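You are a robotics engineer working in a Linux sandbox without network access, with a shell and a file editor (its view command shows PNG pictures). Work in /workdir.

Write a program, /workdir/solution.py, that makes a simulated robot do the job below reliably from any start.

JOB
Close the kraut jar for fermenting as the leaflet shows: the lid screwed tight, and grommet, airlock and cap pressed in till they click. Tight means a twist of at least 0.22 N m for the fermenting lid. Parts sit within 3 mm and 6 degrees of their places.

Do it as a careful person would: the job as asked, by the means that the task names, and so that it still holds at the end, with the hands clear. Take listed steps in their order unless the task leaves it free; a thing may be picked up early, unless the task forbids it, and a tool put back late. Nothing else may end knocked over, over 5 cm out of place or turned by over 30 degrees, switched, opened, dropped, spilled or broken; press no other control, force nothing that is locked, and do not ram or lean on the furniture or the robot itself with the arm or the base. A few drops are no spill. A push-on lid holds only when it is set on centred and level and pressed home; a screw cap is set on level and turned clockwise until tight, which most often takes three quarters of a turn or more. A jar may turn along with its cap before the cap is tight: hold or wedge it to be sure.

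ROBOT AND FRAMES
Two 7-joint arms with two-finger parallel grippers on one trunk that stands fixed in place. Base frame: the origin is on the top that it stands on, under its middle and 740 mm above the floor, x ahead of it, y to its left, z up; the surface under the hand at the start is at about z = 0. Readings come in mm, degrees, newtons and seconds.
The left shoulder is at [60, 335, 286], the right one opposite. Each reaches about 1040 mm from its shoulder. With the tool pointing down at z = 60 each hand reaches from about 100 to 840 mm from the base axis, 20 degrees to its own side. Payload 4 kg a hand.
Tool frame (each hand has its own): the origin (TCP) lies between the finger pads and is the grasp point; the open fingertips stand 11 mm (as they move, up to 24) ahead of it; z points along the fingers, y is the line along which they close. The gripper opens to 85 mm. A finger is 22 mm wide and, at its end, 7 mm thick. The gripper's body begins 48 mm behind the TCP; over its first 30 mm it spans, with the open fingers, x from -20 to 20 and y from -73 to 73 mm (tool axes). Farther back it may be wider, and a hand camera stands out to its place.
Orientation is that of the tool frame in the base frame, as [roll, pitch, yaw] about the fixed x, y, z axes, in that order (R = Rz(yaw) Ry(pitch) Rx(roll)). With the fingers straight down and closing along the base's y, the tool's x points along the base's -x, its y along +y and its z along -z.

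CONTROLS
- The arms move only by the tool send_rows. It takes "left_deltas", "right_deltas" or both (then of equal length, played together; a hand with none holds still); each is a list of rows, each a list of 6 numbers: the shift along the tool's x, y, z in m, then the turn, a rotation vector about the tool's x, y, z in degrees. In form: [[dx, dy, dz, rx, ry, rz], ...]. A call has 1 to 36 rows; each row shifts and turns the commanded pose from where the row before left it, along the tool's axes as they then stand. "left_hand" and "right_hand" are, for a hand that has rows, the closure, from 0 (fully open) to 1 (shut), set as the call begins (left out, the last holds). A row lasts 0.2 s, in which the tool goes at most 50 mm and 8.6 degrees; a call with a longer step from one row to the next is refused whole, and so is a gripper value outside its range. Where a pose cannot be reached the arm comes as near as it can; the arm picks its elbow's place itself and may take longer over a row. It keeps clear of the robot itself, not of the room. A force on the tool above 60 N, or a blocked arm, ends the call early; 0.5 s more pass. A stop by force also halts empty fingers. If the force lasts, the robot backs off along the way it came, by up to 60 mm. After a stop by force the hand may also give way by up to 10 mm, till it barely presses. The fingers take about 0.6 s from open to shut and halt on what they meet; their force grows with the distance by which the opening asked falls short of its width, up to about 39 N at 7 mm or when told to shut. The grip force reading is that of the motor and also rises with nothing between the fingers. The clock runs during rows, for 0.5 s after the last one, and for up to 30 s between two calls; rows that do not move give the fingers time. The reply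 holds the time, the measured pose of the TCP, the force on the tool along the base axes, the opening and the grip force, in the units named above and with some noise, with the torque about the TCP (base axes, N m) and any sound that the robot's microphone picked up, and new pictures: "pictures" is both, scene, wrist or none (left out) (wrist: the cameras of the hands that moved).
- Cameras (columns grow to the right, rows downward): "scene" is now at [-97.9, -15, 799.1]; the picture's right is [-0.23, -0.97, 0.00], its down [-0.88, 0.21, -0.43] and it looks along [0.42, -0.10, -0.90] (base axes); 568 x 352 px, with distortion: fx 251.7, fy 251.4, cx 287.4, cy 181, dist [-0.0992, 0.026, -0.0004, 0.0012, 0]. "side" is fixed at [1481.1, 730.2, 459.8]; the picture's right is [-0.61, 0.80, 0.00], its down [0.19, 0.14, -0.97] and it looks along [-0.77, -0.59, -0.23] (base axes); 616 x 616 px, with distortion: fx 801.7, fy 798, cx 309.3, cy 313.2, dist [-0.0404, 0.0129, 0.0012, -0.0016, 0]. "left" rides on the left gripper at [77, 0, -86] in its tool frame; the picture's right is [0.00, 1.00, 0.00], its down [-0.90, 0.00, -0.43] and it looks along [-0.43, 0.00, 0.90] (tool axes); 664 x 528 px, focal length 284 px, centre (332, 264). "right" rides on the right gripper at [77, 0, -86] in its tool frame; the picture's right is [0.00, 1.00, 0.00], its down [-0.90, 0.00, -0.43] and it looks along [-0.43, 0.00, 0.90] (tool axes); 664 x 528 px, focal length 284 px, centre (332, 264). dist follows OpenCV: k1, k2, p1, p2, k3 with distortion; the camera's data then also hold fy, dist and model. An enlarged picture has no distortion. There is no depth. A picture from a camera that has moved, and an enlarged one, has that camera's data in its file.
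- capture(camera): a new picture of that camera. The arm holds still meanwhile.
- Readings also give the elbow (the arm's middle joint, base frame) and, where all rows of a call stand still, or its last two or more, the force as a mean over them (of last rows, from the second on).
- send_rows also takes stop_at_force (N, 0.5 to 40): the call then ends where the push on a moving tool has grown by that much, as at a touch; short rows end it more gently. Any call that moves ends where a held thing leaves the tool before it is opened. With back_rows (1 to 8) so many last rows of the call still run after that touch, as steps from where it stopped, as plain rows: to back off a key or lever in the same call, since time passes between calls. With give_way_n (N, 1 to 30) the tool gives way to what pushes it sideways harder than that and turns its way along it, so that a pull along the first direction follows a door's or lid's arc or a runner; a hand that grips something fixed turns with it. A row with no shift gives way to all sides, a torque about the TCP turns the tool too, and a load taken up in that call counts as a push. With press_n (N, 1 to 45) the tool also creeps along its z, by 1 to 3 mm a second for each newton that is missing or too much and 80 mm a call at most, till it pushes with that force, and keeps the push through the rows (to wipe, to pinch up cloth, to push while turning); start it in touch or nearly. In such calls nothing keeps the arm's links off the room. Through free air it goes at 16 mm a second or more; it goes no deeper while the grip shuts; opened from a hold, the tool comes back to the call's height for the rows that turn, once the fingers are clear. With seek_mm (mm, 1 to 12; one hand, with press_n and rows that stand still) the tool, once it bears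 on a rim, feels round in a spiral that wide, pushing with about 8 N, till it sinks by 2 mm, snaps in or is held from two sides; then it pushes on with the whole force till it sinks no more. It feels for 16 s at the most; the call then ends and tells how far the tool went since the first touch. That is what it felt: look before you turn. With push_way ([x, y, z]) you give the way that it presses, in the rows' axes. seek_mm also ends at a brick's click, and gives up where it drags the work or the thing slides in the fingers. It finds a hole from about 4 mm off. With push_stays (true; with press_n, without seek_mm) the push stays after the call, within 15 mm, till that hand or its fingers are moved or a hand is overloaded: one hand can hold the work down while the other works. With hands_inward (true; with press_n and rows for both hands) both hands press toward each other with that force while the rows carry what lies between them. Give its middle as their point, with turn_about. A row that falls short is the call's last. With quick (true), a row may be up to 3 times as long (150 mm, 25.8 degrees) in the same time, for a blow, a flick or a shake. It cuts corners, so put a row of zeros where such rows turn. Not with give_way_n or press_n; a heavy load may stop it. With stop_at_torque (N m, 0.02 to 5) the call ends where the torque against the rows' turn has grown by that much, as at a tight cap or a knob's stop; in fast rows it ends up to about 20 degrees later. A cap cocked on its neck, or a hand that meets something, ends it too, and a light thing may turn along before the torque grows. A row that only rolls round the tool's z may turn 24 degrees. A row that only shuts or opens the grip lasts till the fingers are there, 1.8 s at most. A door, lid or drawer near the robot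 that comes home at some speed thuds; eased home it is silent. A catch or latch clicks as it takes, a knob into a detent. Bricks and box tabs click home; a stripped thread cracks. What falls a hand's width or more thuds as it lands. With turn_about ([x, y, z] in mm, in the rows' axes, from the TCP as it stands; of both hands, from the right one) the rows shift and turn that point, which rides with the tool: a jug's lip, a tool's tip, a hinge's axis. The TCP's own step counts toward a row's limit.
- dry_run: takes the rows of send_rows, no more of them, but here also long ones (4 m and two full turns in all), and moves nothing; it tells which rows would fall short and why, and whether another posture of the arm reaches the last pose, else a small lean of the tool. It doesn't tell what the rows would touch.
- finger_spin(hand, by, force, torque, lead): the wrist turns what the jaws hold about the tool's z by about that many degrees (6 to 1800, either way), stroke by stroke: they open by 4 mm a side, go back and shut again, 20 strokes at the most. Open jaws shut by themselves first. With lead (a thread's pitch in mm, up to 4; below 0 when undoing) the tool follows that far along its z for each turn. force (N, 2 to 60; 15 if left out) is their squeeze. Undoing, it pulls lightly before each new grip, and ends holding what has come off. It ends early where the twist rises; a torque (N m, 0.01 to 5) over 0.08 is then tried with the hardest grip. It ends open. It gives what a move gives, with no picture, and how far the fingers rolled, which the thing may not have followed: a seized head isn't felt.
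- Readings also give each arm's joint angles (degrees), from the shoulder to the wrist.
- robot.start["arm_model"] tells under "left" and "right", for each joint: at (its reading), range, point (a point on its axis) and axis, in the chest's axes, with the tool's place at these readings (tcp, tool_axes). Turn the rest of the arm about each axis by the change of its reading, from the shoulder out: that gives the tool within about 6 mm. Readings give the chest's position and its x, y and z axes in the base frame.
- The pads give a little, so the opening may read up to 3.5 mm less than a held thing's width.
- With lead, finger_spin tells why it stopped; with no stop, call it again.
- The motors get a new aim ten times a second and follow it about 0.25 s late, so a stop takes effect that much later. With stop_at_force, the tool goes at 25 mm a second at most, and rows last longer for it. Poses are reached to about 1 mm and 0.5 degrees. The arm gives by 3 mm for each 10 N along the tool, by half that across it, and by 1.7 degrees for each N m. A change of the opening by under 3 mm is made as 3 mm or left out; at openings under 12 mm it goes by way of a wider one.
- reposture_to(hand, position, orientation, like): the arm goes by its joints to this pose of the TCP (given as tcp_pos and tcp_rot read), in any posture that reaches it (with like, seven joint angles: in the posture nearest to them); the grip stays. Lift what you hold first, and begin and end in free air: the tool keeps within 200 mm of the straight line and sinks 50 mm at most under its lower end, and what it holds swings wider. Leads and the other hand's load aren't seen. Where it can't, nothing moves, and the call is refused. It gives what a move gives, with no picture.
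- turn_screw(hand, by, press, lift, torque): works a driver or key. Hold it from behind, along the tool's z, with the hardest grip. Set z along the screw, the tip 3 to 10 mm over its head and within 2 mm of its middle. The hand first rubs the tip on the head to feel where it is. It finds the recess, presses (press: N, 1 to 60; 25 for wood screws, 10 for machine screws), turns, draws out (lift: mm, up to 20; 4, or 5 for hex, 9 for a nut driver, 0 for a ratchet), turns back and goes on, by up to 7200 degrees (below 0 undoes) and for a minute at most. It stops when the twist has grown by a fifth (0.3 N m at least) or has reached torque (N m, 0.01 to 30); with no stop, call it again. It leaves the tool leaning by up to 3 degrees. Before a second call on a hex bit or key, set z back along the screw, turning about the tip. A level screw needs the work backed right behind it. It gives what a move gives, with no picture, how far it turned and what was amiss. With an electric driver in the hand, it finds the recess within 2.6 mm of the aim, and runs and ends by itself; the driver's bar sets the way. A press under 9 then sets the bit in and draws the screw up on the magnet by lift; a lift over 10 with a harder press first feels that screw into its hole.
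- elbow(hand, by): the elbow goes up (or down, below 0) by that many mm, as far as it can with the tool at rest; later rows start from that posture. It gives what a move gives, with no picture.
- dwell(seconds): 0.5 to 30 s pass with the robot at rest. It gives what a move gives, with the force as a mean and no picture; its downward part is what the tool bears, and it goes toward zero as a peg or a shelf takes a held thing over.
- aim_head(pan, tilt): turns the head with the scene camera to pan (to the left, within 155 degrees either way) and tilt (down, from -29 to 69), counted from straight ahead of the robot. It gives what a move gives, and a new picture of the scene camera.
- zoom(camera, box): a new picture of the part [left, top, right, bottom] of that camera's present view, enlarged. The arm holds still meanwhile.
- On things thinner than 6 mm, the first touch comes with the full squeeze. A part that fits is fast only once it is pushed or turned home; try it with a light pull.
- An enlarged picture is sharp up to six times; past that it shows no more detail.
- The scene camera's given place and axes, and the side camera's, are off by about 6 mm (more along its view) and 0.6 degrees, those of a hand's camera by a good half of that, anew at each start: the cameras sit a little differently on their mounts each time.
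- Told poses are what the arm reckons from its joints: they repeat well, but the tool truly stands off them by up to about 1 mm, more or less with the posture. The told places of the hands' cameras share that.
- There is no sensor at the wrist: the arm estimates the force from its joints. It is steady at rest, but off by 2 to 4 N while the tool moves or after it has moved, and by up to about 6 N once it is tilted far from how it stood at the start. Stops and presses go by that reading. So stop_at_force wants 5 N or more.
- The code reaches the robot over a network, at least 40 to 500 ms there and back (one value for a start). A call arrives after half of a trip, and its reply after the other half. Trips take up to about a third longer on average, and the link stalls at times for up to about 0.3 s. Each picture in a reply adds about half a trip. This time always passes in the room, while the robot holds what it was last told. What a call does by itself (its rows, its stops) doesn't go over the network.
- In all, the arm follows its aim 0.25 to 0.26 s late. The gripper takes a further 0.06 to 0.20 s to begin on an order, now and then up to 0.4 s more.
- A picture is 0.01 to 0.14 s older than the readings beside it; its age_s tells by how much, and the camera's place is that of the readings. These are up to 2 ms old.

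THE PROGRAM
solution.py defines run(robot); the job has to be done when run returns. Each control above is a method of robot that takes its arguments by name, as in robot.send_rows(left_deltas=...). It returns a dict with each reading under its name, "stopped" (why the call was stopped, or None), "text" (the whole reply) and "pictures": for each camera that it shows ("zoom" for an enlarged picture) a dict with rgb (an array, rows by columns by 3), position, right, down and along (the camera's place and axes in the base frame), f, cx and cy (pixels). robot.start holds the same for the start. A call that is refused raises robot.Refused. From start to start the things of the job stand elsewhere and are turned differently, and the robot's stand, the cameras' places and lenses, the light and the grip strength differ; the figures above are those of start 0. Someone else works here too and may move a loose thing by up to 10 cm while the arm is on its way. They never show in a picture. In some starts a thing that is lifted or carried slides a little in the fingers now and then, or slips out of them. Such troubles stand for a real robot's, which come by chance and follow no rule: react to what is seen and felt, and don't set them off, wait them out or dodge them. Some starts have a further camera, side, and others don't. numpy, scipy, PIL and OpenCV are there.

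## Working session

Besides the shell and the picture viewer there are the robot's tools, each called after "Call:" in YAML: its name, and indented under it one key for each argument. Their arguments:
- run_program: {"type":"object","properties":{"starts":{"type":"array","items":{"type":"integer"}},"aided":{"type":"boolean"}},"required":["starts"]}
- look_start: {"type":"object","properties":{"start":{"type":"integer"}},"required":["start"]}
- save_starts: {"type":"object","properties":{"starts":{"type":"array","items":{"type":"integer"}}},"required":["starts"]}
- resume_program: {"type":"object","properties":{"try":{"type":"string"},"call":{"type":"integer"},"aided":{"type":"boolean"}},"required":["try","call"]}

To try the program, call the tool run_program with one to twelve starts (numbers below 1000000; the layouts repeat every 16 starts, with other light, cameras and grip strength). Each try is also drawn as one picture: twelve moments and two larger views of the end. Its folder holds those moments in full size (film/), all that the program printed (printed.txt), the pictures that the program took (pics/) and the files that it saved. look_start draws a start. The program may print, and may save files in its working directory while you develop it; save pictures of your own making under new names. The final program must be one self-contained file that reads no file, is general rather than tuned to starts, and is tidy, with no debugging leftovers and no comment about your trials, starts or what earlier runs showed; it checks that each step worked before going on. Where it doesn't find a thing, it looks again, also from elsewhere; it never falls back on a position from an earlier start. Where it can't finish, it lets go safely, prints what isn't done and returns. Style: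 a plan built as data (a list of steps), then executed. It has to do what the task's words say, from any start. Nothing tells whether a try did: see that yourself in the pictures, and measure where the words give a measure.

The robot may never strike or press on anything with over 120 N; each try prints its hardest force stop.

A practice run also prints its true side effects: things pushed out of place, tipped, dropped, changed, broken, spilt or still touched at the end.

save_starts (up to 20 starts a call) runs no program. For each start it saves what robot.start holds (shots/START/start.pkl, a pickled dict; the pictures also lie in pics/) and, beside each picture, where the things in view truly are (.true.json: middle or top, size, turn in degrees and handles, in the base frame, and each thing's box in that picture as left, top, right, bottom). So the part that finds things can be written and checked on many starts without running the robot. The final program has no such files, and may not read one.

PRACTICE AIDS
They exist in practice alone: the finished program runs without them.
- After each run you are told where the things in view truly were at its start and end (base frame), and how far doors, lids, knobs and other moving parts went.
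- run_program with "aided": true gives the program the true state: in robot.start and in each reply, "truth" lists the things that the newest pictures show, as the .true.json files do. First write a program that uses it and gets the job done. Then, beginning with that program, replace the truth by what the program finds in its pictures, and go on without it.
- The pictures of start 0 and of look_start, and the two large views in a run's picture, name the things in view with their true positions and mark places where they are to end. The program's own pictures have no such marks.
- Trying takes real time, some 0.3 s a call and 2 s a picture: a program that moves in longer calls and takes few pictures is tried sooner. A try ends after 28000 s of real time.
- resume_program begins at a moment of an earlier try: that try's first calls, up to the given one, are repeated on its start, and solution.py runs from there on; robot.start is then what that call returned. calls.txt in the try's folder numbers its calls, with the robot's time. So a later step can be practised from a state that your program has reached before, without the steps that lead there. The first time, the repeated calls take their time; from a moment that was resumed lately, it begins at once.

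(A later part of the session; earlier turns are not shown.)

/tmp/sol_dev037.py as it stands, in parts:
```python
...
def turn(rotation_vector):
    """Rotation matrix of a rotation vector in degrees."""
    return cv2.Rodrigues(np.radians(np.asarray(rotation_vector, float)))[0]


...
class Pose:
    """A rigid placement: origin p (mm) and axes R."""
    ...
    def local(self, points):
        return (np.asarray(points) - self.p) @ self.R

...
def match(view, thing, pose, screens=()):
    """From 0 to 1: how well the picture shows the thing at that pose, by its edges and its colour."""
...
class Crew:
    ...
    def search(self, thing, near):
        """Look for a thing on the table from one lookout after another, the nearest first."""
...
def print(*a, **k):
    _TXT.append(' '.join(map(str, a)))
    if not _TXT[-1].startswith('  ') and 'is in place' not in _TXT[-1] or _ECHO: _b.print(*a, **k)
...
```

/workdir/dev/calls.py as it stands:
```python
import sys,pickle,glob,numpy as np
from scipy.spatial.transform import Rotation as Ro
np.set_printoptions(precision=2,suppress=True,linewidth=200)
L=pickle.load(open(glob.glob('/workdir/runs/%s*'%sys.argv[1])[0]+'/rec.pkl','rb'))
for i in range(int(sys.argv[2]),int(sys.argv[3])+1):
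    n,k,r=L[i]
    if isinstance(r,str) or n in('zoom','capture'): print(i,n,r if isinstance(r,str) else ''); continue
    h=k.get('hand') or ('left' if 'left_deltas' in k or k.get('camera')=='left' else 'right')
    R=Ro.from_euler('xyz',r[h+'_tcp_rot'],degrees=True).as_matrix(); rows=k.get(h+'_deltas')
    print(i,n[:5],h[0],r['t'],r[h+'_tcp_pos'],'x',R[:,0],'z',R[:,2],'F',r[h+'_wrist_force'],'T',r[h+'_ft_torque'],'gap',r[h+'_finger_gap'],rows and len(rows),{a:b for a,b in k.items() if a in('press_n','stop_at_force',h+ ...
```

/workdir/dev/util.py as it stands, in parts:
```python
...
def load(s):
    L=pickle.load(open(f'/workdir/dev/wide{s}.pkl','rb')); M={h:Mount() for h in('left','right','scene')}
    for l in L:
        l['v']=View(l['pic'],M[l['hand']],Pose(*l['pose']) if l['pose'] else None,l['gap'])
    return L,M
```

```bash
cd /workdir; cat dev/hdr.py; cat > /tmp/cal2.py <<'E'
exec(open('/workdir/dev/hdr.py').read())
import pickle,sys,json
np.set_printoptions(precision=1,suppress=True,linewidth=200)
OUT=pickle.load(open('/tmp/marks_%s.pkl'%sys.argv[1],'rb'))
for marks in OUT:
    starts={m[0]:m[3] for m in marks}
    def misses(x):
        e=Pose(x[:3],turn(x[3:6])); moves=x[6:].reshape(-1,2)
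        seen=[((Pose(p,R)@e).local(starts[i]+vec(*moves[i],0)),ray) for i,p,R,m,ray,sc,n in marks]
        return np.r_[np.ravel([at[:2]-ray*at[2] for at,ray in seen]),x[:3]/20,x[3:6]/2,x[6:]/100]
    x=least_squares(misses,np.zeros(6+20),loss='soft_l1',f_scale=0.3).x
    r=misses(x)[:2*len(marks)].reshape(-1,2)
    print(x[:6])
    for (i,p,R,m,ray,sc,n),rr in zip(marks,r): print('  ',n,p,m,'%.2f'%sc,rr, ray.round(2))
E
python3 /tmp/cal2.py 037_start115
```

```text
exec('\n'.join(open(f'/workdir/dev/{f}.py').read() for f in 'p0_head p1_geom p2_shapes p2b_parts p3_view p4_find p5_arm p6_room draw mont util'.split()))
SHAPES={t.name:t.shape for t in ON_TABLE+(JAR,)}
[ 4.1 -2.  -0.7 -0.  -1.4  2.4]
   lid [ 331.6 -112.7  466.2] [192.1 250.8  19. ] 0.77 [-0. -0.] [0.2 0.2]
   lid [405.3 -32.2 466.1] [191.8 247.1  19. ] 0.77 [ 0.1 -0.2] [-0.6 -0. ]
   lid [ 376.7 -101.1  306.5] [191.6 249.5  19. ] 0.78 [-0.2 -0. ] [-0.1  0.6]
   lid [251.  -39.3 465.7] [195.7 250.3  19. ] 0.82 [ 0.1 -0.3] [ 0.8 -0.6]
   seal [324.4  41.1 465.8] [411.7 116.1   5.8] 0.79 [1.1 0.6] [ 0.2 -0.7]
   seal [405.3 -32.2 466.1] [409.7 116.3   5.8] 0.84 [ 0.1 -0. ] [-0.4 -0.5]
   seal [251.  -39.3 465.7] [414.7 118.9   5.8] 0.85 [ 0.1 -0.6] [ 0.3 -0.1]
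   seal [258.4 -39.2 305.5] [414.1 117.6   5.8] 0.86 [ 0.6 -0. ] [0.4 0. ]
   seal [ 331.6 -112.7  466.2] [410.7 119.8   5.8] 0.87 [ 0.2 -0.3] [-0.2  0. ]
   seal [ 376.7 -101.1  306.5] [410.  118.    5.8] 0.89 [-0.3  0.3] [-0.4  0.1]
   cap [251.  -39.3 465.7] [ 690.4 -163.3    6.5] 0.59 [ 1.7 -2.1] [-0.2  0.3]
   cap [258.4 -39.2 305.5] [ 684.2 -161.8    6.5] 0.68 [0.2 1.8] [-0.3  0.6]
   cap [324.4  41.1 465.8] [ 686.7 -160.3    6.5] 0.69 [-0.7  4. ] [ 0.7 -0. ]
   cap [ 331.6 -112.7  466.2] [ 682.8 -160.3    6.5] 0.74 [-0.5 -0. ] [-0.9 -0.7]
   bell [ 376.7 -101.1  306.5] [ 237.1 -251.5   16. ] 0.51 [-0.9  0. ] [ 0.8 -0.7]
   bell [258.4 -39.2 305.5] [ 241.8 -251.7   16. ] 0.55 [ 0.3 -0. ] [-0.8 -0.6]
   bell [251.  -39.3 465.7] [ 241.  -250.9   16. ] 0.59 [-0.1  0.3] [-0.5 -0.5]
   bell [372.1  32.  305.4] [ 239.5 -254.    16. ] 0.62 [-0.2  0.6] [0.1 0.4]
   bell [324.4  41.1 465.8] [ 243.1 -253.7   16. ] 0.63 [-2.5  0.3] [-0.2  0.1]
   bell [405.3 -32.2 466.1] [ 237.1 -253.5   16. ] 0.73 [ 0.3 -0.1] [ 0.4 -0.1]
   plate [372.1  32.  305.4] [225.   73.4  20. ] 0.74 [-0.3  0.1] [-0.6 -0.3]
   plate [324.4  41.1 465.8] [225.6  73.2  20. ] 0.77 [ 0.6 -0.8] [-0.2 -0.6]
   plate [405.3 -32.2 466.1] [222.9  74.9  20. ] 0.78 [ 0.2 -0.3] [-0.2 -0.1]
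   plate [ 331.6 -112.7  466.2] [223.6  78.3  20. ] 0.83 [-0.2 -0.3] [ 0.2 -0. ]
   plate [ 376.7 -101.1  306.5] [223.   77.4  20. ] 0.83 [-0.1 -0.3] [0.1 0.2]
   plate [251.  -39.3 465.7] [227.2  77.   20. ] 0.84 [-0.  -0.3] [ 0.3 -0.5]
   plate [258.4 -39.2 305.5] [227.3  76.4  20. ] 0.87 [ 0.1 -0.4] [ 0.5 -0.6]
   grommet [372.1  32.  305.4] [ 240.  -115.4   10. ] 0.72 [-0.   0.4] [-0.1  0.1]
   grommet [405.3 -32.2 466.1] [ 236.6 -115.3   10. ] 0.74 [0.6 0.9] [ 0.1 -0.1]
   grommet [324.4  41.1 465.8] [ 242.4 -114.7   10. ] 0.76 [-1.2  0.5] [-0.2 -0.1]
   grommet [ 376.7 -101.1  306.5] [ 237.3 -112.7   10. ] 0.77 [-0.5  0. ] [ 0.4 -0.2]
   grommet [258.4 -39.2 305.5] [ 241.8 -113.    10. ] 0.83 [0.3 0.5] [-0.3 -0.6]
   grommet [251.  -39.3 465.7] [ 241.9 -112.5   10. ] 0.86 [0.1 0.3] [-0.2 -0.5]
   grommet [ 331.6 -112.7  466.2] [ 239.  -111.7   10. ] 0.88 [0.1 0.2] [ 0.2 -0.5]
   block [ 331.6 -112.7  466.2] [ 480.4 -112.    12. ] 0.71 [ 0.1 -0. ] [-0.4 -0.5]
   block [251.  -39.3 465.7] [ 483.8 -113.    12. ] 0.80 [ 0.1 -0.3] [-0.2  0. ]
   block [405.3 -32.2 466.1] [ 479.5 -115.3   12. ] 0.91 [-0.1 -0.3] [ 0.2 -0.7]
   block [324.4  41.1 465.8] [ 483.2 -115.1   12. ] 0.94 [-0.5  0.9] [ 0.3 -0.1]
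   block [372.1  32.  305.4] [ 481.  -116.9   12. ] 0.96 [ 0.3 -0.4] [ 0.6 -0.2]
   weight [405.3 -32.2 466.1] [ 132.6 -155.1   13. ] 0.55 [0.9 0.9] [0.2 0.1]
   weight [324.4  41.1 465.8] [ 137.6 -156.7   13. ] 0.60 [-2.  -0.4] [-0.4 -0.1]
   weight [ 376.7 -101.1  306.5] [ 130.9 -154.1   13. ] 0.67 [-1.1 -0.2] [ 0.8 -0.2]
   weight [ 331.6 -112.7  466.2] [ 132.2 -152.3   13. ] 0.73 [-0.4 -0.1] [ 0.5 -0.6]
[ -1.7  -2.6 -11.5  -0.1  -0.2   0.6]
   lid [252.9 -24.6 462.3] [200.1 243.9  19. ] 0.60 [-0.   0.1] [ 0.7 -0.8]
   lid [401.5 -45.9 462.7] [189.9 242.3  19. ] 0.65 [-0.   0.2] [-0.5  0.1]
   seal [338.4  39.  461.9] [412.  109.1   5.8] 0.56 [-0.3 -0. ] [ 0.2 -0.7]
   seal [401.5 -45.9 462.7] [402.1 113.1   5.8] 0.58 [-0.1 -0.3] [-0.4 -0.4]
   seal [393.5 -81.3 302.2] [404.9 113.4   5.8] 0.62 [-0.1  0.8] [-0.5 -0.1]
   seal [252.9 -24.6 462.3] [415.6 114.4   5.8] 0.63 [-0.2 -0. ] [ 0.3 -0.1]
   seal [ 316.8 -109.5  462.5] [407.1 119.7   5.8] 0.68 [-0.1 -0.2] [-0.1  0. ]
   cap [344.7  38.8 301.9] [ 671.9 -162.3    6.5] 0.58 [0.1 0.1] [1.1 0. ]
   cap [338.4  39.  461.9] [ 676.  -164.2    6.5] 0.61 [-0.3  0.1] [ 0.8 -0.1]
   cap [252.9 -24.6 462.3] [ 678.6 -157.8    6.5] 0.61 [-0.1  1.4] [-0.1  0.3]
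   cap [ 316.8 -109.5  462.5] [ 674.2 -155.     6.5] 0.65 [0.1 0.8] [-0.9 -0.5]
   bell [393.5 -81.3 302.2] [ 236.9 -244.2   16. ] 0.50 [-0.1  0. ] [ 0.8 -0.4]
   bell [338.4  39.  461.9] [ 241.9 -252.4   16. ] 0.60 [-0.7  0.4] [-0.1  0.1]
   bell [252.9 -24.6 462.3] [ 245.1 -246.9   16. ] 0.60 [0.1 0. ] [-0.5 -0.4]
   bell [401.5 -45.9 462.7] [ 234.7 -248.5   16. ] 0.62 [ 0.1 -0.3] [ 0.5 -0.2]
   plate [344.7  38.8 301.9] [227.2  67.6  20. ] 0.57 [-0.  -0.1] [-0.5 -0.5]
   plate [265.1 -62.7 301.9] [230.5  76.1  20. ] 0.63 [ 0.1 -0. ] [ 0.5 -0.4]
   plate [393.5 -81.3 302.2] [222.5  72.8  20. ] 0.76 [0.1 0. ] [-0.   0.2]
   plate [401.5 -45.9 462.7] [220.2  72.5  20. ] 0.77 [ 0.2 -0.5] [-0.2 -0. ]
   plate [338.4  39.  461.9] [226.9  67.9  20. ] 0.80 [-0.1 -0.1] [-0.3 -0.5]
   plate [252.9 -24.6 462.3] [231.3  74.3  20. ] 0.83 [ 0.1 -0. ] [ 0.2 -0.6]
   plate [ 316.8 -109.5  462.5] [225.   78.4  20. ] 0.83 [-0.1 -0.1] [ 0.2 -0.1]
   grommet [265.1 -62.7 301.9] [ 245.3 -108.3   10. ] 0.56 [-0.   0.5] [-0.1 -0.6]
   grommet [393.5 -81.3 302.2] [ 235.8 -111.1   10. ] 0.57 [-0.3  0. ] [ 0.4 -0.1]
   grommet [401.5 -45.9 462.7] [ 233.4 -114.1   10. ] 0.59 [0.4 0.8] [ 0.2 -0.1]
   grommet [344.7  38.8 301.9] [ 241.2 -117.1   10. ] 0.59 [ 0.4 -0.2] [-0.2  0.1]
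   grommet [338.4  39.  461.9] [ 242.4 -116.3   10. ] 0.73 [-0.6  1.1] [-0.1 -0.1]
   grommet [252.9 -24.6 462.3] [ 246.1 -111.1   10. ] 0.77 [-0.2  0.1] [-0.2 -0.5]
   grommet [ 316.8 -109.5  462.5] [ 239.5 -107.2   10. ] 0.90 [0.2 0.4] [ 0.2 -0.5]
   block [344.7  38.8 301.9] [ 476.3 -118.2   12. ] 0.56 [ 0.1 -0.1] [ 0.5 -0. ]
   block [ 316.8 -109.5  462.5] [ 475.2 -108.6   12. ] 0.61 [ 0.1 -0.4] [-0.4 -0.4]
   block [401.5 -45.9 462.7] [ 471.1 -114.1   12. ] 0.76 [ 0.1 -0.6] [ 0.1 -0.7]
   block [252.9 -24.6 462.3] [ 481.5 -113.    12. ] 0.79 [ 0.1 -0.1] [-0.1  0. ]
   block [338.4  39.  461.9] [ 478.1 -119.    12. ] 0.91 [-0.2 -0.3] [ 0.3 -0.2]
   weight [338.4  39.  461.9] [ 135.2 -159.5   13. ] 0.60 [ 1.2 -1.9] [-0.3  0. ]
   weight [ 316.8 -109.5  462.5] [ 135.6 -146.1   13. ] 0.57 [ 0.4 -0.3] [ 0.5 -0.7]
   weight [252.9 -24.6 462.3] [ 140.  -152.1   13. ] 0.59 [ 0.1 -0.1] [-0.4 -0.8]
```

```bash
cd /workdir; grep -h "offsets" runs/03[5-7]*/trace.txt | sed 's/array//g; s/ \+/ /g' | cut -c1-170; cat > /tmp/cupstat.py <<'E'
import glob,re,pickle,numpy as np
from scipy.spatial.transform import Rotation as Ro
np.set_printoptions(precision=1,suppress=True,linewidth=200)
def arr(s): return np.array(s.split(),float)
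for d in sorted(glob.glob('/workdir/runs/03[5-7]_*')):
    try: T=open(d+'/trace.txt').read().split('\n'); L=pickle.load(open(d+'/rec.pkl','rb'))
    except Exception: continue
    for j,l in enumerate(T):
        m=re.match(r'\s+#(\d+) t\d+ measure (\w+) grommet ([\d.]+) \[(.*?)\] tilt.*change \[(.*?)\]',l)
        if m and 'in hand cup' in T[j-1]:
            i,h=int(m[1]),m[2]; r=L[i][2]; R=Ro.from_euler('xyz',r[h+'_tcp_rot'],degrees=True).as_matrix()
            ch=arr(m[5]); dep=R[:,2]*[1,1,0]
            if np.linalg.norm(dep)<0.3: continue
            dep/=np.linalg.norm(dep); lat=np.cross([0,0,1],dep)
            k=i+1; ps=[]
            while k<len(L) and not (L[k][0]=='send_rows' and h+'_hand' in L[k][1]):
                if L[k][0]=='send_rows': ps.append((k,np.array(L[k][2][h+'_tcp_pos']),'seek_mm' in L[k][1],'press_n' in L[k][1],L[k][2][h+'_wrist_force']))
                k+=1
            p0=ps[1][1]; p1=ps[-1][1]; mv=p1-p0
            print(d[-12:],h,'camera',('below' if R[2,0]<0 else 'above'),'tz %.2f'%R[2,2],m[3],'change dep %.1f lat %.1f'%(ch@dep,ch@lat),'| then moved dep %.1f lat %.1f'%(mv@dep,mv@lat),'presses',sum(p[3] for p in ps),'seek',any(p[2] for p in ps),'F dep %.1f lat %.1f'%(np.array(ps[-1][4])@dep,np.array(ps[-1][4])@lat), re.sub(r'.*slid','slid',T[j-1])[:24])
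            break
E
python3 /tmp/cupstat.py
```

```text
 #45 t132 offsets [('right', ([ 0. , -0.8, 0. ]), ([ 0.5, 0.2, -4.2, 0.4, 0.2, -0.2])), ('left', ([-0. , 0.8, 0. ]), ([ 0.8, -2.4, -1.2, 0.1, -0.1, -0.5]))]
 #44 t128 offsets [('right', ([ 0.1, -1.1, 0. ]), ([ 0.8, 0.1, -0.2, -0.1, -1.1, 1.6])), ('left', ([-0.1, 1.1, 0. ]), ([-3.3, -0.4, -0.2, 0.1, -0.2, -0. ]))]
 #44 t123 offsets [('right', ([ 0.4, -0.5, 0. ]), ([-1.6, -0.8, 1.2, -0.3, 0.3, 0.3])), ('left', ([-0.4, 0.5, 0. ]), ([-2.5, -0.8, -2.2, 0.1, 0.6, 0.4]))]
 #43 t142 offsets [('right', ([0.1, 0.3, 0. ]), ([-1. , -2.4, 3.2, 0. , 0. , 0. ])), ('left', ([-0.1, -0.3, 0. ]), ([-3.4, -2.9, -2.1, 0.1, 0.2, -0. ]))]
 #46 t134 offsets [('right', ([0.9, 0.1, 0. ]), ([-1.8, 1. , -1.2, 0.1, 0.4, 0. ])), ('left', ([-0.9, -0.1, 0. ]), ([-2.5, -3.8, -6.3, -0.1, 0.5, -0.2]))]
 #44 t128 offsets [('right', ([-0.6, -0.1, 0. ]), ([-4.2, -0.2, -2.6, -0.3, 0.1, -0.4])), ('left', ([0.6, 0.1, 0. ]), ([-0.4, -3.6, -3.6, -0.1, 0.3, 0. ]))]
 #44 t124 offsets [('right', ([-0.5, -0.4, 0. ]), ([ 1.3, 3.8, 5.6, -0.4, -0.1, 0.2])), ('left', ([0.5, 0.4, 0. ]), ([ 1.5, 3.4, 5.9, 0.3, -0.1, 0.5]))]
 #44 t146 offsets [('right', ([ 0.9, -0.1, 0. ]), ([ 2.1, -0.8, 1.4, 0.1, 0.2, -0.3])), ('left', ([-0.9, 0.1, 0. ]), ([-0.8, -0.4, -3. , 0.3, 0. , -0.2]))]
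 #43 t122 offsets [('right', ([ 0.6, -0.7, 0. ]), ([-0.6, 0.8, 7.6, 0.1, 0.1, -0.1])), ('left', ([-0.6, 0.7, 0. ]), ([ 3.6, 2. , 3.4, 0.1, 0. , -0.6]))]
 #43 t126 offsets [('right', ([ 0.1, -1. , 0. ]), ([-0.7, -0. , 0.2, -0.1, -0.6, 0.7])), ('left', ([-0.1, 1. , 0. ]), ([-3.3, -0.4, -1. , 0.1, -0.2, -0. ]))]
 #43 t127 offsets [('right', ([-0.6, -0.1, 0. ]), ([-4.3, 0.2, -3.3, -0.3, 0.1, -0.5])), ('left', ([0.6, 0.1, 0. ]), ([-1.2, -3.7, -3.4, -0.1, 0.5, -0.3]))]
 #44 t124 offsets [('right', ([-0.7, 0.3, 0. ]), ([-1.6, 0.3, 1.7, -0.4, 0.4, -0.8])), ('left', ([ 0.7, -0.3, 0. ]), ([ 2.7, -1. , -0.1, -0.3, 0.3, -0.6]))]
 #45 t130 offsets [('right', ([0.5, 0.2, 0. ]), ([-3.5, -2.3, 1.9, -0.3, 0.3, -0.1])), ('left', ([-0.5, -0.2, 0. ]), ([-0.4, 1. , 0.1, -0.1, -0.2, -0.1]))]
 #44 t129 offsets [('right', ([ 0.2, -0.9, 0. ]), ([ 3.1, -2. , -3.6, -0. , 0.6, -1.6])), ('left', ([-0.2, 0.9, 0. ]), ([-1.2, -0.8, -1. , -0.3, 0.2, -1.1]))]
 #44 t130 offsets [('right', ([ 0.2, -0.5, 0. ]), ([-2.7, -0.2, 5.3, 0. , 0.2, -0.2])), ('left', ([-0.2, 0.5, 0. ]), ([-2.4, -1.7, 9. , -0.1, 0.1, -0.3]))]
 #43 t123 offsets [('right', ([ 0.2, -0.2, 0. ]), ([-3.9, -2.9, -0.8, 0.1, -0.3, 0.2])), ('left', ([-0.2, 0.2, 0. ]), ([-1.6, 0.2, 3.6, -0.2, 0.3, -0.2]))]
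 #44 t125 offsets [('right', ([ 0.2, -0.9, 0. ]), ([ 3.5, 0.8, 4. , 0. , -0.4, 0.3])), ('left', ([-0.2, 0.9, 0. ]), ([ 2.7, -3. , 0.4, -0.2, 0.2, -0.3]))]
 #43 t133 offsets [('right', ([0.5, 0.5, 0. ]), ([-1.3, -1. , 1.2, 0.3, 0.2, 0.3])), ('left', ([-0.5, -0.5, 0. ]), ([-2.9, 1.6, 3.1, 0.2, -0.1, 0.3]))]
 #43 t123 offsets [('right', ([0.1, 0.6, 0. ]), ([-3.7, -0.2, -1. , -0.4, 0.2, -0.2])), ('left', ([-0.1, -0.6, 0. ]), ([-2.7, -0.9, 5. , -0.3, 0. , -0.5]))]
 #43 t122 offsets [('right', ([0.8, 1.1, 0. ]), ([-3.9, 1.9, -1.2, -0.1, -0.1, -0.2])), ('left', ([-0.8, -1.1, 0. ]), ([ 2.5, -1.7, -1.3, 0.1, -0. , 0.5]))]
 #43 t129 offsets [('right', ([ 0.2, -0.8, 0. ]), ([-2. , 1.4, 4.2, 0. , 0. , 0.1])), ('left', ([-0.2, 0.8, 0. ]), ([-4.2, 1.3, 8.1, 0.2, 0.9, -1.2]))]
 #43 t121 offsets [('right', ([0.7, 0.2, 0. ]), ([ 4.1, -2. , -0.7, -0. , -1.4, 2.4])), ('left', ([-0.7, -0.2, 0. ]), ([ -1.7, -2.6, -11.5, -0.1, -0.2, 0.6]))]
 #44 t129 offsets [('right', ([ 0.2, -0.8, 0. ]), ([ 3.1, -2.1, -3.4, -0. , 0.6, -1.7])), ('left', ([-0.2, 0.8, 0. ]), ([-0.8, -1.3, -0.1, -0.3, 0.1, -1. ]))]
 #44 t130 offsets [('right', ([-0.1, -0.3, 0. ]), ([-3.3, -0. , 4.8, 0.1, 0.4, -0.6])), ('left', ([0.1, 0.3, 0. ]), ([-1.8, -1.3, 6.7, -0.1, -0. , -0.2]))]Traceback (most recent call last):
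  File "/tmp/cupstat.py", line 11, in <module>
    i,h=int(m[1]),m[2]; r=L[i][2]; R=Ro.from_euler('xyz',r[h+'_tcp_rot'],degrees=True).as_matrix()
                                                         ~^^^^^^^^^^^^^^
KeyError: 'right_tcp_rot'
```

```bash
cd /workdir; sed -i 's/r=L\[i\]\[2\]; R=/r=L[i-1][2]; R=/' /tmp/cupstat.py; python3 /tmp/cupstat.py
```

```text
035_start101 right camera below tz -0.01 1.00 change dep -0.1 lat -0.7 | then moved dep -0.1 lat -0.4 presses 0 seek False F dep 0.5 lat -0.4 slid [ 0.8 -1.  -1.2] ti
035_start107 left camera above tz 0.00 0.90 change dep 0.6 lat 0.1 | then moved dep -0.6 lat 0.3 presses 2 seek False F dep -1.9 lat -0.2 slid [ 0.8 -1.6 -1.5] ti
035_start108 right camera above tz 0.00 0.85 change dep -0.9 lat 0.2 | then moved dep -0.9 lat 0.6 presses 0 seek False F dep 2.2 lat 0.2 slid [-0.1  0.5 -2.5] ti
035_start109 right camera above tz -0.02 0.89 change dep -0.3 lat -0.6 | then moved dep -0.2 lat -0.6 presses 2 seek False F dep -1.4 lat -0.2 slid [ 0.5  0.2 -2.5] ti
035_start111 right camera above tz 0.00 0.87 change dep 0.1 lat 1.0 | then moved dep -0.9 lat -0.5 presses 0 seek False F dep -0.6 lat -0.9 slid [ 0.5 -0.2 -1.8] ti
036_start100 right camera above tz 0.01 0.89 change dep 0.1 lat -0.8 | then moved dep -0.2 lat -0.4 presses 0 seek False F dep -1.6 lat -2.2 slid [-0.6  1.2 -0.5] ti
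036_start102 right camera above tz -0.64 0.00 change dep 0.0 lat 0.0 | then moved dep -0.8 lat 0.2 presses 0 seek False F dep -1.5 lat -0.5 slid [ 0.5  0.5 -1.5] ti
036_start105 right camera below tz -0.01 0.48 change dep 1.3 lat 1.6 | then moved dep 0.4 lat -0.2 presses 0 seek False F dep 2.4 lat -0.6 slid [-1.6  0.3  0.5] ti
036_start110 right camera above tz 0.00 0.86 change dep -1.7 lat 0.1 | then moved dep 0.0 lat 0.0 presses 0 seek False F dep 1.6 lat 0.5 slid [ 0.1 -0.  -2. ] ti
/036_start96 left camera above tz 0.01 0.84 change dep -1.4 lat -1.0 | then moved dep 0.0 lat 0.2 presses 0 seek False F dep -0.9 lat -1.6 slid [-0.7  0.4  0.1] ti
/036_start97 right camera below tz -0.00 0.99 change dep 0.7 lat -0.5 | then moved dep -0.4 lat -0.4 presses 0 seek False F dep -0.6 lat 0.8 slid [ 0.4 -0.6  0.7] ti
/036_start99 right camera above tz 0.01 0.88 change dep 2.4 lat 0.8 | then moved dep -1.5 lat -0.2 presses 2 seek False F dep -7.0 lat 2.9 slid [-0.2 -0.1  0.1] ti
037_start103 left camera below tz -0.00 1.00 change dep 0.0 lat -0.3 | then moved dep 0.0 lat 0.5 presses 0 seek False F dep 0.9 lat -3.5 slid [ 0.7 -0.6 -1.1] ti
037_start104 left camera below tz -0.00 0.90 change dep -3.6 lat 0.8 | then moved dep 4.9 lat -0.8 presses 4 seek True F dep -0.8 lat 0.3 slid [1.  0.8 0.1] tippe
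037_start106 left camera below tz -0.01 0.98 change dep 2.3 lat 0.5 | then moved dep -0.9 lat -0.6 presses 0 seek False F dep -0.8 lat 2.1 slid [ 0.1 -1.   1. ] ti
037_start112 left camera above tz -0.02 0.86 change dep 0.7 lat -0.9 | then moved dep -1.6 lat 1.3 presses 0 seek False F dep 0.4 lat 4.0 slid [-0.6 -0.4 -1.9] ti
037_start113 right camera below tz -0.01 1.00 change dep 0.1 lat -3.2 | then moved dep -0.3 lat 0.5 presses 0 seek False F dep 2.1 lat -1.6 slid [-0.4 -0.2  1. ] ti
037_start114 right camera above tz -0.01 0.81 change dep -0.5 lat 0.2 | then moved dep -0.5 lat 1.0 presses 0 seek False F dep -0.4 lat -1.3 slid [ 0.9  0.4 -3. ] ti
037_start115 right camera above tz 0.00 0.69 change dep 1.3 lat 4.4 | then moved dep -2.5 lat -1.6 presses 4 seek True F dep -2.2 lat -1.4 slid [ 1.9 -3.3 -0.4] ti
/037_start98 right camera below tz -0.01 0.81 change dep 2.1 lat -1.5 | then moved dep -0.3 lat 0.9 presses 0 seek False F dep -0.6 lat 0.9 slid [ 1.4 -1.  -0.3] ti
/037_start99 right camera above tz 0.00 0.88 change dep 1.0 lat -0.6 | then moved dep -1.3 lat -0.3 presses 3 seek False F dep -6.5 lat 2.9 slid [-0.2  0.5 -0.1] ti
```

```bash
cd /workdir; head -4 runs/038_start104/printed.txt; python3 dev/calls.py 037_start104 160 176 | cut -c1-260; python3 - <<'E'
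import pickle
L=pickle.load(open('/workdir/runs/037_start104/rec.pkl','rb'))
print(L[174][2]['text'])
E
```

```text
start plate [388.0, -60.0, 105.0] y146.0 t0 weight [389.0, -61.0, 102.0] y148.0 t0 jar [388.0, -60.0, 68.0] y-180.0 t0 lid [738.0, -147.0, 19.0] y36.0 t0
165 plate [388.0, -62.0, 105.0] y148.0 t0 weight [388.0, -62.0, 102.0] y149.0 t0 jar [388.0, -60.0, 68.0] y-180.0 t0 lid [388.0, -60.0, 147.0] y66.0 t0
173 plate [388.0, -62.0, 105.0] y148.0 t0 weight [388.0, -62.0, 102.0] y149.0 t0 jar [388.0, -60.0, 68.0] y-180.0 t0 lid [388.0, -60.0, 147.0] y66.0 t0
174 plate [387.0, -61.0, 105.0] y147.0 t0 weight [388.0, -62.0, 102.0] y149.0 t0 jar [387.0, -60.0, 68.0] y-180.0 t0 lid [387.0, -60.0, 141.0] y-121.0 t0
160 send_ r 350.5 [387.9, -62.4, 190.9] x [0.86 0.5  0.  ] z [ 0.  0. -1.] F [-1.2, -0.1, 0.3] T [0.22, -0.21, 0.17] gap 45.6 3 {'stop_at_force': 8}  
161 zoom 
162 send_ r 351.8 [387.8, -62.3, 188.5] x [0.86 0.5  0.  ] z [ 0.  0. -1.] F [-0.3, -0.9, 0.2] T [0.27, 0.0, 0.11] gap 45.6 2 {'stop_at_force': 8}  
163 send_ r 354.3 [387.3, -61.6, 173.0] x [0.86 0.5  0.  ] z [-0.    0.01 -1.  ] F [-0.8, -0.2, 2.6] T [0.0, -0.03, 0.07] gap 45.6 13 {'stop_at_force': 6}  stopped in row 10 (right hand): the force on the tool change
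164 send_ r 355.4 [388.3, -62.5, 173.0] x [0.86 0.51 0.  ] z [-0.  0. -1.] F [-1.5, -0.6, 0.9] T [-0.02, -0.1, 0.03] gap 56.8 1 {'right_hand': 0.3411764705882353}  
165 send_ r 356.4 [388.0, -63.2, 228.6] x [0.86 0.5  0.  ] z [ 0.01 -0.01 -1.  ] F [0.1, -1.5, -1.0] T [0.43, -0.08, -0.07] gap 56.8 2 {}  
166 send_ r 357.4 [388.0, -63.0, 228.5] x [0.86 0.5  0.  ] z [ 0.   -0.01 -1.  ] F [0.2, -1.4, -0.7] T [0.43, -0.05, -0.09] gap 85.3 1 {'right_hand': 0.0}  
167 repos r 358.4 [388.0, -62.9, 226.1] x [0.87 0.5  0.  ] z [ 0.  0. -1.] F [-1.1, -0.4, 1.6] T [0.22, -0.21, -0.06] gap 85.3 None {}  
168 zoom 
169 repos r 363.9 [387.6, -62.4, 225.8] x [-0.5   0.86  0.  ] z [ 0.  0. -1.] F [-1.5, -1.3, 0.3] T [0.2, -0.16, -0.01] gap 85.3 None {}  
170 zoom 
171 repos r 369.0 [387.6, -61.2, 218.1] x [ 0.71  0.71 -0.  ] z [-0.  0. -1.] F [-0.6, -1.5, 1.3] T [0.14, -0.12, -0.01] gap 85.3 None {}  
172 send_ r 370.1 [387.6, -61.2, 218.1] x [ 0.71  0.71 -0.  ] z [-0.  0. -1.] F [-0.6, -1.5, 1.4] T [0.13, -0.12, 0.0] gap 60.3 1 {'right_hand': 0.2941176470588235}  
173 send_ r 372.5 [387.4, -61.4, 173.1] x [ 0.71  0.71 -0.  ] z [-0. -0. -1.] F [0.1, -0.7, 1.1] T [0.12, 0.06, 0.18] gap 60.3 9 {'stop_at_force': 8}  
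174 finge r 419.4 [388.2, -61.1, 168.2] x [ 0.02 -1.    0.  ] z [ 0. -0. -1.] F [-0.5, -1.0, 0.9] T [0.15, -0.07, 0.13] gap 68.7 None {}  the twist at the wrist rose to the torque asked for
175 send_ r 420.4 [388.2, -61.1, 168.2] x [ 0.02 -1.    0.  ] z [ 0. -0. -1.] F [-0.5, -1.0, 0.9] T [0.18, -0.09, 0.12] gap 60.8 1 {'right_hand': 0.2941176470588235}  
176 send_ r 421.5 [388.4, -61.5, 218.4] x [ 0.02 -1.    0.  ] z [ 0. -0. -1.] F [-0.9, -0.5, 0.6] T [0.07, -0.04, 0.05] gap 60.8 2 {}  
t: 419.4
left_tcp_pos: [301.0, 285.7, 399.7]
left_tcp_rot: [-179.9, 0.0, -9.9]
left_wrist_force: [0.9, -0.3, 0.1]
left_mean force: [0.96, -0.28, 0.1]
left_ft_torque: [0.19, -0.06, -0.07]
left_finger_gap: 85.3
left_grip_force: 0.0
left_joint angles: [10.1, -9.5, -0.1, 98.0, 0.1, 91.5, -0.3]
left_elbow: [-7.2, 346.8, 700.9]
right_tcp_pos: [388.2, -61.1, 168.2]
right_tcp_rot: [180.0, -0.1, -89.0]
right_wrist_force: [-0.5, -1.0, 0.9]
right_mean force: [-0.55, -0.94, 0.93]
right_ft_torque: [0.15, -0.07, 0.13]
right_finger_gap: 68.7
right_grip_force: 0.1
right_joint angles: [66.2, 27.6, 38.5, 103.8, -20.4, 55.8, -108.2]
right_elbow: [146.2, -151.0, 656.9]
chest position: [-0.1, -0.1, 285.8]
chest axes: [[1.0, 0.0, 0.0], [0.0, 1.0, 0.0], [0.0, 0.0, 1.0]]
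head pan, tilt: [0.0, 58.1]
fingers rolled: 542.0
strokes: 5
stopped: the twist at the wrist rose to the torque asked for
```

```bash
cd /workdir; cat > /tmp/lidstat.py <<'E'
import glob,re,pickle,sys,numpy as np
from scipy.spatial.transform import Rotation as Ro
np.set_printoptions(precision=1,suppress=True,linewidth=200)
def arr(s): return np.array(s.split(),float)
for part,onto in (('lid','seal'),('grommet','lid'),('cap','cup')):
  A=[]
  for d in sorted(glob.glob('/workdir/runs/%s_*'%sys.argv[1])):
    try: T=open(d+'/trace.txt').read().split('\n'); L=pickle.load(open(d+'/rec.pkl','rb'))
    except Exception: continue
    for j,l in enumerate(T):
        m=re.match(r'\s+#(\d+) t\d+ measure (\w+) %s ([\d.]+) \[(.*?)\] tilt.*change \[(.*?)\]'%onto,l)
        if m and 'in hand '+part in T[j-1]:
            i,h=int(m[1]),m[2]; r=L[i-1][2]; R=Ro.from_euler('xyz',r[h+'_tcp_rot'],degrees=True).as_matrix()
            ch=arr(m[5]); ex=R[:,0]*[1,1,0]; ex/=np.linalg.norm(ex); ey=np.cross(ex,[0,0,1])
            k=i+1; ps=[]
            while k<len(L) and not (L[k][0]=='send_rows' and h+'_hand' in L[k][1]):
                if L[k][0]=='send_rows': ps.append(np.array(L[k][2][h+'_tcp_pos']))
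                k+=1
            if k>=len(L): break
            nx=[t for t in T[j:] if 'inspect '+part in t]
            if not nx: break
            seen=arr(re.search(r'\[(.*?)\]',nx[0])[1])-arr(m[4])
            sl=[arr(re.search(r'slid \[(.*?)\]',t)[1]) for t in T[j-1:j+3] if 'in hand' in t]
            mv=ps[-1]-ps[2]
            A.append([ch@ex,ch@ey,mv@ex,mv@ey,seen@ex,seen@ey,*np.sum(sl,0)[:2]])
            print(part,d[-12:],h,'change',np.array(A[-1][:2]),'pulled',np.array(A[-1][2:4]),'inspect-measured',np.array(A[-1][4:6]),'slid',np.array(A[-1][6:]))
            break
  A=np.array(A); print('mean',A.mean(0),'\nstd',A.std(0)); print(np.corrcoef(A.T).round(1))
E
python3 /tmp/lidstat.py '03[5-7]'
```

```text
lid 035_start101 left change [-0.1  0. ] pulled [-0.4  0.4] inspect-measured [-0.  -0.3] slid [-1.2  0.4]
lid 035_start105 left change [0.3 0.5] pulled [-0.9 -0.1] inspect-measured [-0.  -0.4] slid [-0.2 -0.7]
lid 035_start107 left change [ 0.1 -0. ] pulled [-0.3  0.7] inspect-measured [-0.4  0.8] slid [-2.3 -0.5]
lid 035_start108 right change [ 0.1 -0.4] pulled [-0.8 -0.2] inspect-measured [-0.   0.1] slid [0.2 0.4]
lid 035_start109 right change [-0.  -0.1] pulled [-1.2  0.9] inspect-measured [-0.5  0.8] slid [-1.   0.2]
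lid 035_start110 right change [ 0.1 -0.6] pulled [0.7 0. ] inspect-measured [ 0.3 -0.4] slid [ 0.2 -0.1]
lid 035_start111 left change [0.5 0.2] pulled [-0.5 -0.4] inspect-measured [-0.7  0. ] slid [-0.7 -2. ]
lid 036_start100 right change [ 0.3 -0.4] pulled [-0.4 -0.1] inspect-measured [-0.5 -0.1] slid [0.3 0.8]
lid 036_start102 right change [-0.  -0.3] pulled [-0.1 -0.4] inspect-measured [-0.4 -0.4] slid [-0.1  0.2]
lid 036_start105 left change [0.4 0. ] pulled [-0.4  0.1] inspect-measured [-0.   0.6] slid [-0.1 -0.9]
lid 036_start110 right change [-0.1 -0.3] pulled [ 0.1 -0.3] inspect-measured [0. 0.] slid [ 0.  -0.3]
lid /036_start96 right change [-0.6 -1.1] pulled [-0.4  1.1] inspect-measured [-0.3  0.9] slid [-0.4 -0.5]
lid /036_start97 left change [-0.  -0.4] pulled [-0.3 -0.4] inspect-measured [-0.5  0.1] slid [0.1 1.2]
lid /036_start98 right change [ 0.1 -1.7] pulled [0.7 0.8] inspect-measured [0.4 1.3] slid [-0.2  0.1]
lid /036_start99 right change [ 0.  -0.8] pulled [0.6 0.4] inspect-measured [0.1 0.5] slid [-0.6 -0.6]
lid 037_start103 right change [0.2 0.4] pulled [ 0.1 -0.1] inspect-measured [-0.9  0.1] slid [-0.4  0.7]
lid 037_start104 right change [-0.   1.4] pulled [-0.1 -0.9] inspect-measured [ 0.2 -1.2] slid [-0.1  0. ]
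lid 037_start106 right change [-0.2  0.3] pulled [-0.2 -0. ] inspect-measured [-0.2  0.1] slid [-0.8  0.7]
lid 037_start112 right change [ 0.2 -0.6] pulled [0.1 0.2] inspect-measured [0.1 0.2] slid [-0.2  0. ]
lid 037_start113 left change [-0.2  0.1] pulled [-0.   0.3] inspect-measured [0.1 0.1] slid [-0.4  0.4]
lid 037_start114 right change [ 0.7 -0.5] pulled [ 0.  -0.2] inspect-measured [-0.3  0.2] slid [ 0.  -0.4]
lid 037_start115 right change [-0.5  2.8] pulled [-0.3 -1.8] inspect-measured [ 0.7 -1.7] slid [-0.8 -0.1]
lid /037_start98 right change [-0.5 -1.6] pulled [-0.1 -0. ] inspect-measured [0.3 0.2] slid [-0.3  0.5]
lid /037_start99 right change [ 0.1 -0.6] pulled [0.4 0.1] inspect-measured [-0.6  0.2] slid [-0.5 -0.3]
mean [ 0.  -0.2 -0.2  0.  -0.1  0.1 -0.4 -0. ] 
std [0.3 0.9 0.5 0.6 0.4 0.6 0.5 0.7]
[[ 1.  -0.  -0.  -0.  -0.4  0.1  0.2 -0.3]
 [-0.   1.  -0.3 -0.7  0.1 -0.8 -0.2 -0.1]
 [-0.  -0.3  1.   0.   0.3  0.1  0.2  0. ]
 [-0.  -0.7  0.   1.  -0.2  0.9 -0.3 -0.1]
 [-0.4  0.1  0.3 -0.2  1.  -0.3  0.1  0. ]
 [ 0.1 -0.8  0.1  0.9 -0.3  1.  -0.2 -0.1]
 [ 0.2 -0.2  0.2 -0.3  0.1 -0.2  1.   0.2]
 [-0.3 -0.1  0.  -0.1  0.  -0.1  0.2  1. ]]
grommet 035_start101 left change [0.2 0.2] pulled [0.1 0.3] inspect-measured [ 0.4 -0. ] slid [-0.9  0.2]
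grommet 035_start107 left change [-0.2  0.1] pulled [ 1.8 -0.6] inspect-measured [ 0.2 -0.5] slid [ 1.3 -0.2]
grommet 035_start108 right change [-0.1 -0.2] pulled [0.5 0.6] inspect-measured [0.6 0.7] slid [-0.1  0.6]
grommet 035_start109 right change [-0.2  0.1] pulled [-0.5  0.2] inspect-measured [ 0.4 -0.1] slid [-0.9  0.3]
grommet 035_start111 right change [-0.2  0.3] pulled [ 0.4 -0.3] inspect-measured [0.5 0.1] slid [ 0.8 -0.1]
grommet 036_start100 right change [ 0.1 -0.2] pulled [0.4 1.1] inspect-measured [ 0.2 -0. ] slid [1.7 1.2]
grommet 036_start102 right change [-0.2 -0.2] pulled [-0.4  0.5] inspect-measured [-0.1  0.3] slid [0.2 0.1]
grommet 036_start105 right change [-0.6  1.3] pulled [-0.5 -1.4] inspect-measured [ 0.  -1.3] slid [0.5 0.5]
grommet 036_start110 right change [ 0.4 -0.8] pulled [-0.   0.9] inspect-measured [-0.3  0.4] slid [ 1.  -0.6]
grommet /036_start96 left change [-0.4 -0.7] pulled [2.  0.1] inspect-measured [1.8 1. ] slid [ 2.7 -1. ]
grommet /036_start97 left change [-0.1 -0.2] pulled [0.2 0. ] inspect-measured [0.6 0.5] slid [-0.5  0.9]
grommet /036_start99 left change [-0.8 -1.2] pulled [0.2 0.1] inspect-measured [-0.  -0.2] slid [-0.5 -0.1]
grommet 037_start103 right change [0.  0.2] pulled [ 0.9 -0.6] inspect-measured [-0.  -0.3] slid [1.3 1.1]
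grommet 037_start104 right change [0.6 0.7] pulled [ 0.4 -0.6] inspect-measured [-0.2 -0.1] slid [-0.1 -0.1]
grommet 037_start106 right change [-0.2  0.8] pulled [ 0.3 -1.5] inspect-measured [ 0.9 -0.4] slid [0.1 0.4]
grommet 037_start112 left change [ 0.3 -1. ] pulled [-0.8  0.2] inspect-measured [0.1 0.6] slid [ 0.3 -0.2]
grommet 037_start113 left change [-0.3  0.3] pulled [-0.3  0.9] inspect-measured [ 0.8 -0.2] slid [-1.3  0.5]
grommet 037_start114 right change [ 0.2 -0.2] pulled [0.1 0.3] inspect-measured [-0.7 -0. ] slid [ 0.3 -0.1]
grommet 037_start115 left change [-1.   1.2] pulled [ 0.6 -1.2] inspect-measured [ 0.2 -1.7] slid [-0.2  1.3]
grommet /037_start98 right change [ 0.  -1.5] pulled [-0.5  0.6] inspect-measured [0.8 1.6] slid [0.2 0.1]
grommet /037_start99 left change [ 0.3 -0.2] pulled [ 0.8 -0.7] inspect-measured [-0.7  0.2] slid [1.2 0.4]
mean [-0.1 -0.1  0.3 -0.1  0.3  0.   0.3  0.2] 
std [0.4 0.7 0.7 0.7 0.6 0.7 0.9 0.6]
[[ 1.  -0.3 -0.1  0.3 -0.4  0.5  0.1 -0.3]
 [-0.3  1.   0.1 -0.7 -0.1 -0.8 -0.2  0.5]
 [-0.1  0.1  1.  -0.2  0.3 -0.1  0.6 -0.1]
 [ 0.3 -0.7 -0.2  1.   0.1  0.6 -0.1 -0.2]
 [-0.4 -0.1  0.3  0.1  1.   0.3  0.1 -0.1]
 [ 0.5 -0.8 -0.1  0.6  0.3  1.   0.2 -0.5]
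 [ 0.1 -0.2  0.6 -0.1  0.1  0.2  1.  -0.3]
 [-0.3  0.5 -0.1 -0.2 -0.1 -0.5 -0.3  1. ]]
cap 035_start101 left change [ 0.4 -0. ] pulled [-0.   0.7] inspect-measured [-0.3  0.4] slid [-0.8  0.4]
cap 035_start107 right change [ 0.1 -0.5] pulled [-0.9 -0.4] inspect-measured [-0.6  0.1] slid [-1.  -0.6]
cap 035_start108 right change [0.1 0.5] pulled [0.5 0.4] inspect-measured [ 0.8 -0.2] slid [0.3 0.5]
cap 035_start109 right change [ 0.1 -0.6] pulled [-0.1  0.3] inspect-measured [-0.1 -0. ] slid [-0.6  0.2]
cap 035_start111 right change [-1.2  0.2] pulled [ 0.2 -0.5] inspect-measured [ 0.2 -0.1] slid [ 0.5 -0.8]
cap 036_start100 right change [ 0.2 -0.6] pulled [-0.7  0.5] inspect-measured [-0.2  0.3] slid [0.1 0.8]
cap 036_start102 right change [-0.9 -0.5] pulled [ 0.6 -0.1] inspect-measured [ 0.6 -0.1] slid [-0.2 -0.2]
cap 036_start105 left change [1.1 0.4] pulled [-0.3  0.2] inspect-measured [-0.3 -0.5] slid [-0.1 -1.2]
cap 036_start110 left change [-0.2 -0.6] pulled [-0.7 -0.3] inspect-measured [0.2 0.5] slid [0.2 0. ]
cap /036_start96 right change [-0.9 -2.1] pulled [0.1 0.8] inspect-measured [1.3 0.5] slid [-0.8 -0.4]
cap /036_start97 right change [-0.4 -0.1] pulled [ 0.3 -0.3] inspect-measured [ 0.5 -0.2] slid [0.2 0.4]
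cap 037_start103 left change [-0.1 -0.3] pulled [-0.2  0. ] inspect-measured [0.6 0.6] slid [-0.4  0.4]
cap 037_start104 left change [ 0.3 -0.8] pulled [-0.4  0.1] inspect-measured [ 0.1 -0.4] slid [ 0.1 -0.8]
cap 037_start106 left change [-0.9  0.1] pulled [0.4 0.6] inspect-measured [ 0.6 -0.5] slid [-0.9  0.6]
cap 037_start112 right change [ 0.8 -1.8] pulled [-0.1  0.2] inspect-measured [-0.4  0.6] slid [ 0.1 -0.2]
cap 037_start113 right change [-1.1 -1.1] pulled [0.4 0.3] inspect-measured [0.4 0.3] slid [-0.2  0.3]
cap 037_start114 right change [0.1 0. ] pulled [0.1 0.5] inspect-measured [0.1 0.8] slid [ 0.2 -0.4]
cap 037_start115 right change [0.7 0. ] pulled [ 132.7 -148.3] inspect-measured [ 0.1 -4.8] slid [-0.6  0.3]
cap /037_start99 right change [-0.1 -0.7] pulled [0.1 0.8] inspect-measured [0.6 0.3] slid [-0.4 -0.6]
mean [-0.1 -0.4  6.9 -7.6  0.2 -0.1 -0.2 -0.1] 
std [ 0.7  0.7 29.7 33.2  0.5  1.2  0.4  0.5]
[[ 1.   0.2  0.3 -0.3 -0.6 -0.3  0.  -0.1]
 [ 0.2  1.   0.2 -0.2 -0.2 -0.3  0.2  0.1]
 [ 0.3  0.2  1.  -1.  -0.  -0.9 -0.2  0.2]
 [-0.3 -0.2 -1.   1.   0.1  0.9  0.2 -0.2]
 [-0.6 -0.2 -0.   0.1  1.   0.   0.   0.2]
 [-0.3 -0.3 -0.9  0.9  0.   1.   0.2 -0.1]
 [ 0.   0.2 -0.2  0.2  0.   0.2  1.  -0.1]
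 [-0.1  0.1  0.2 -0.2  0.2 -0.1 -0.1  1. ]]
```

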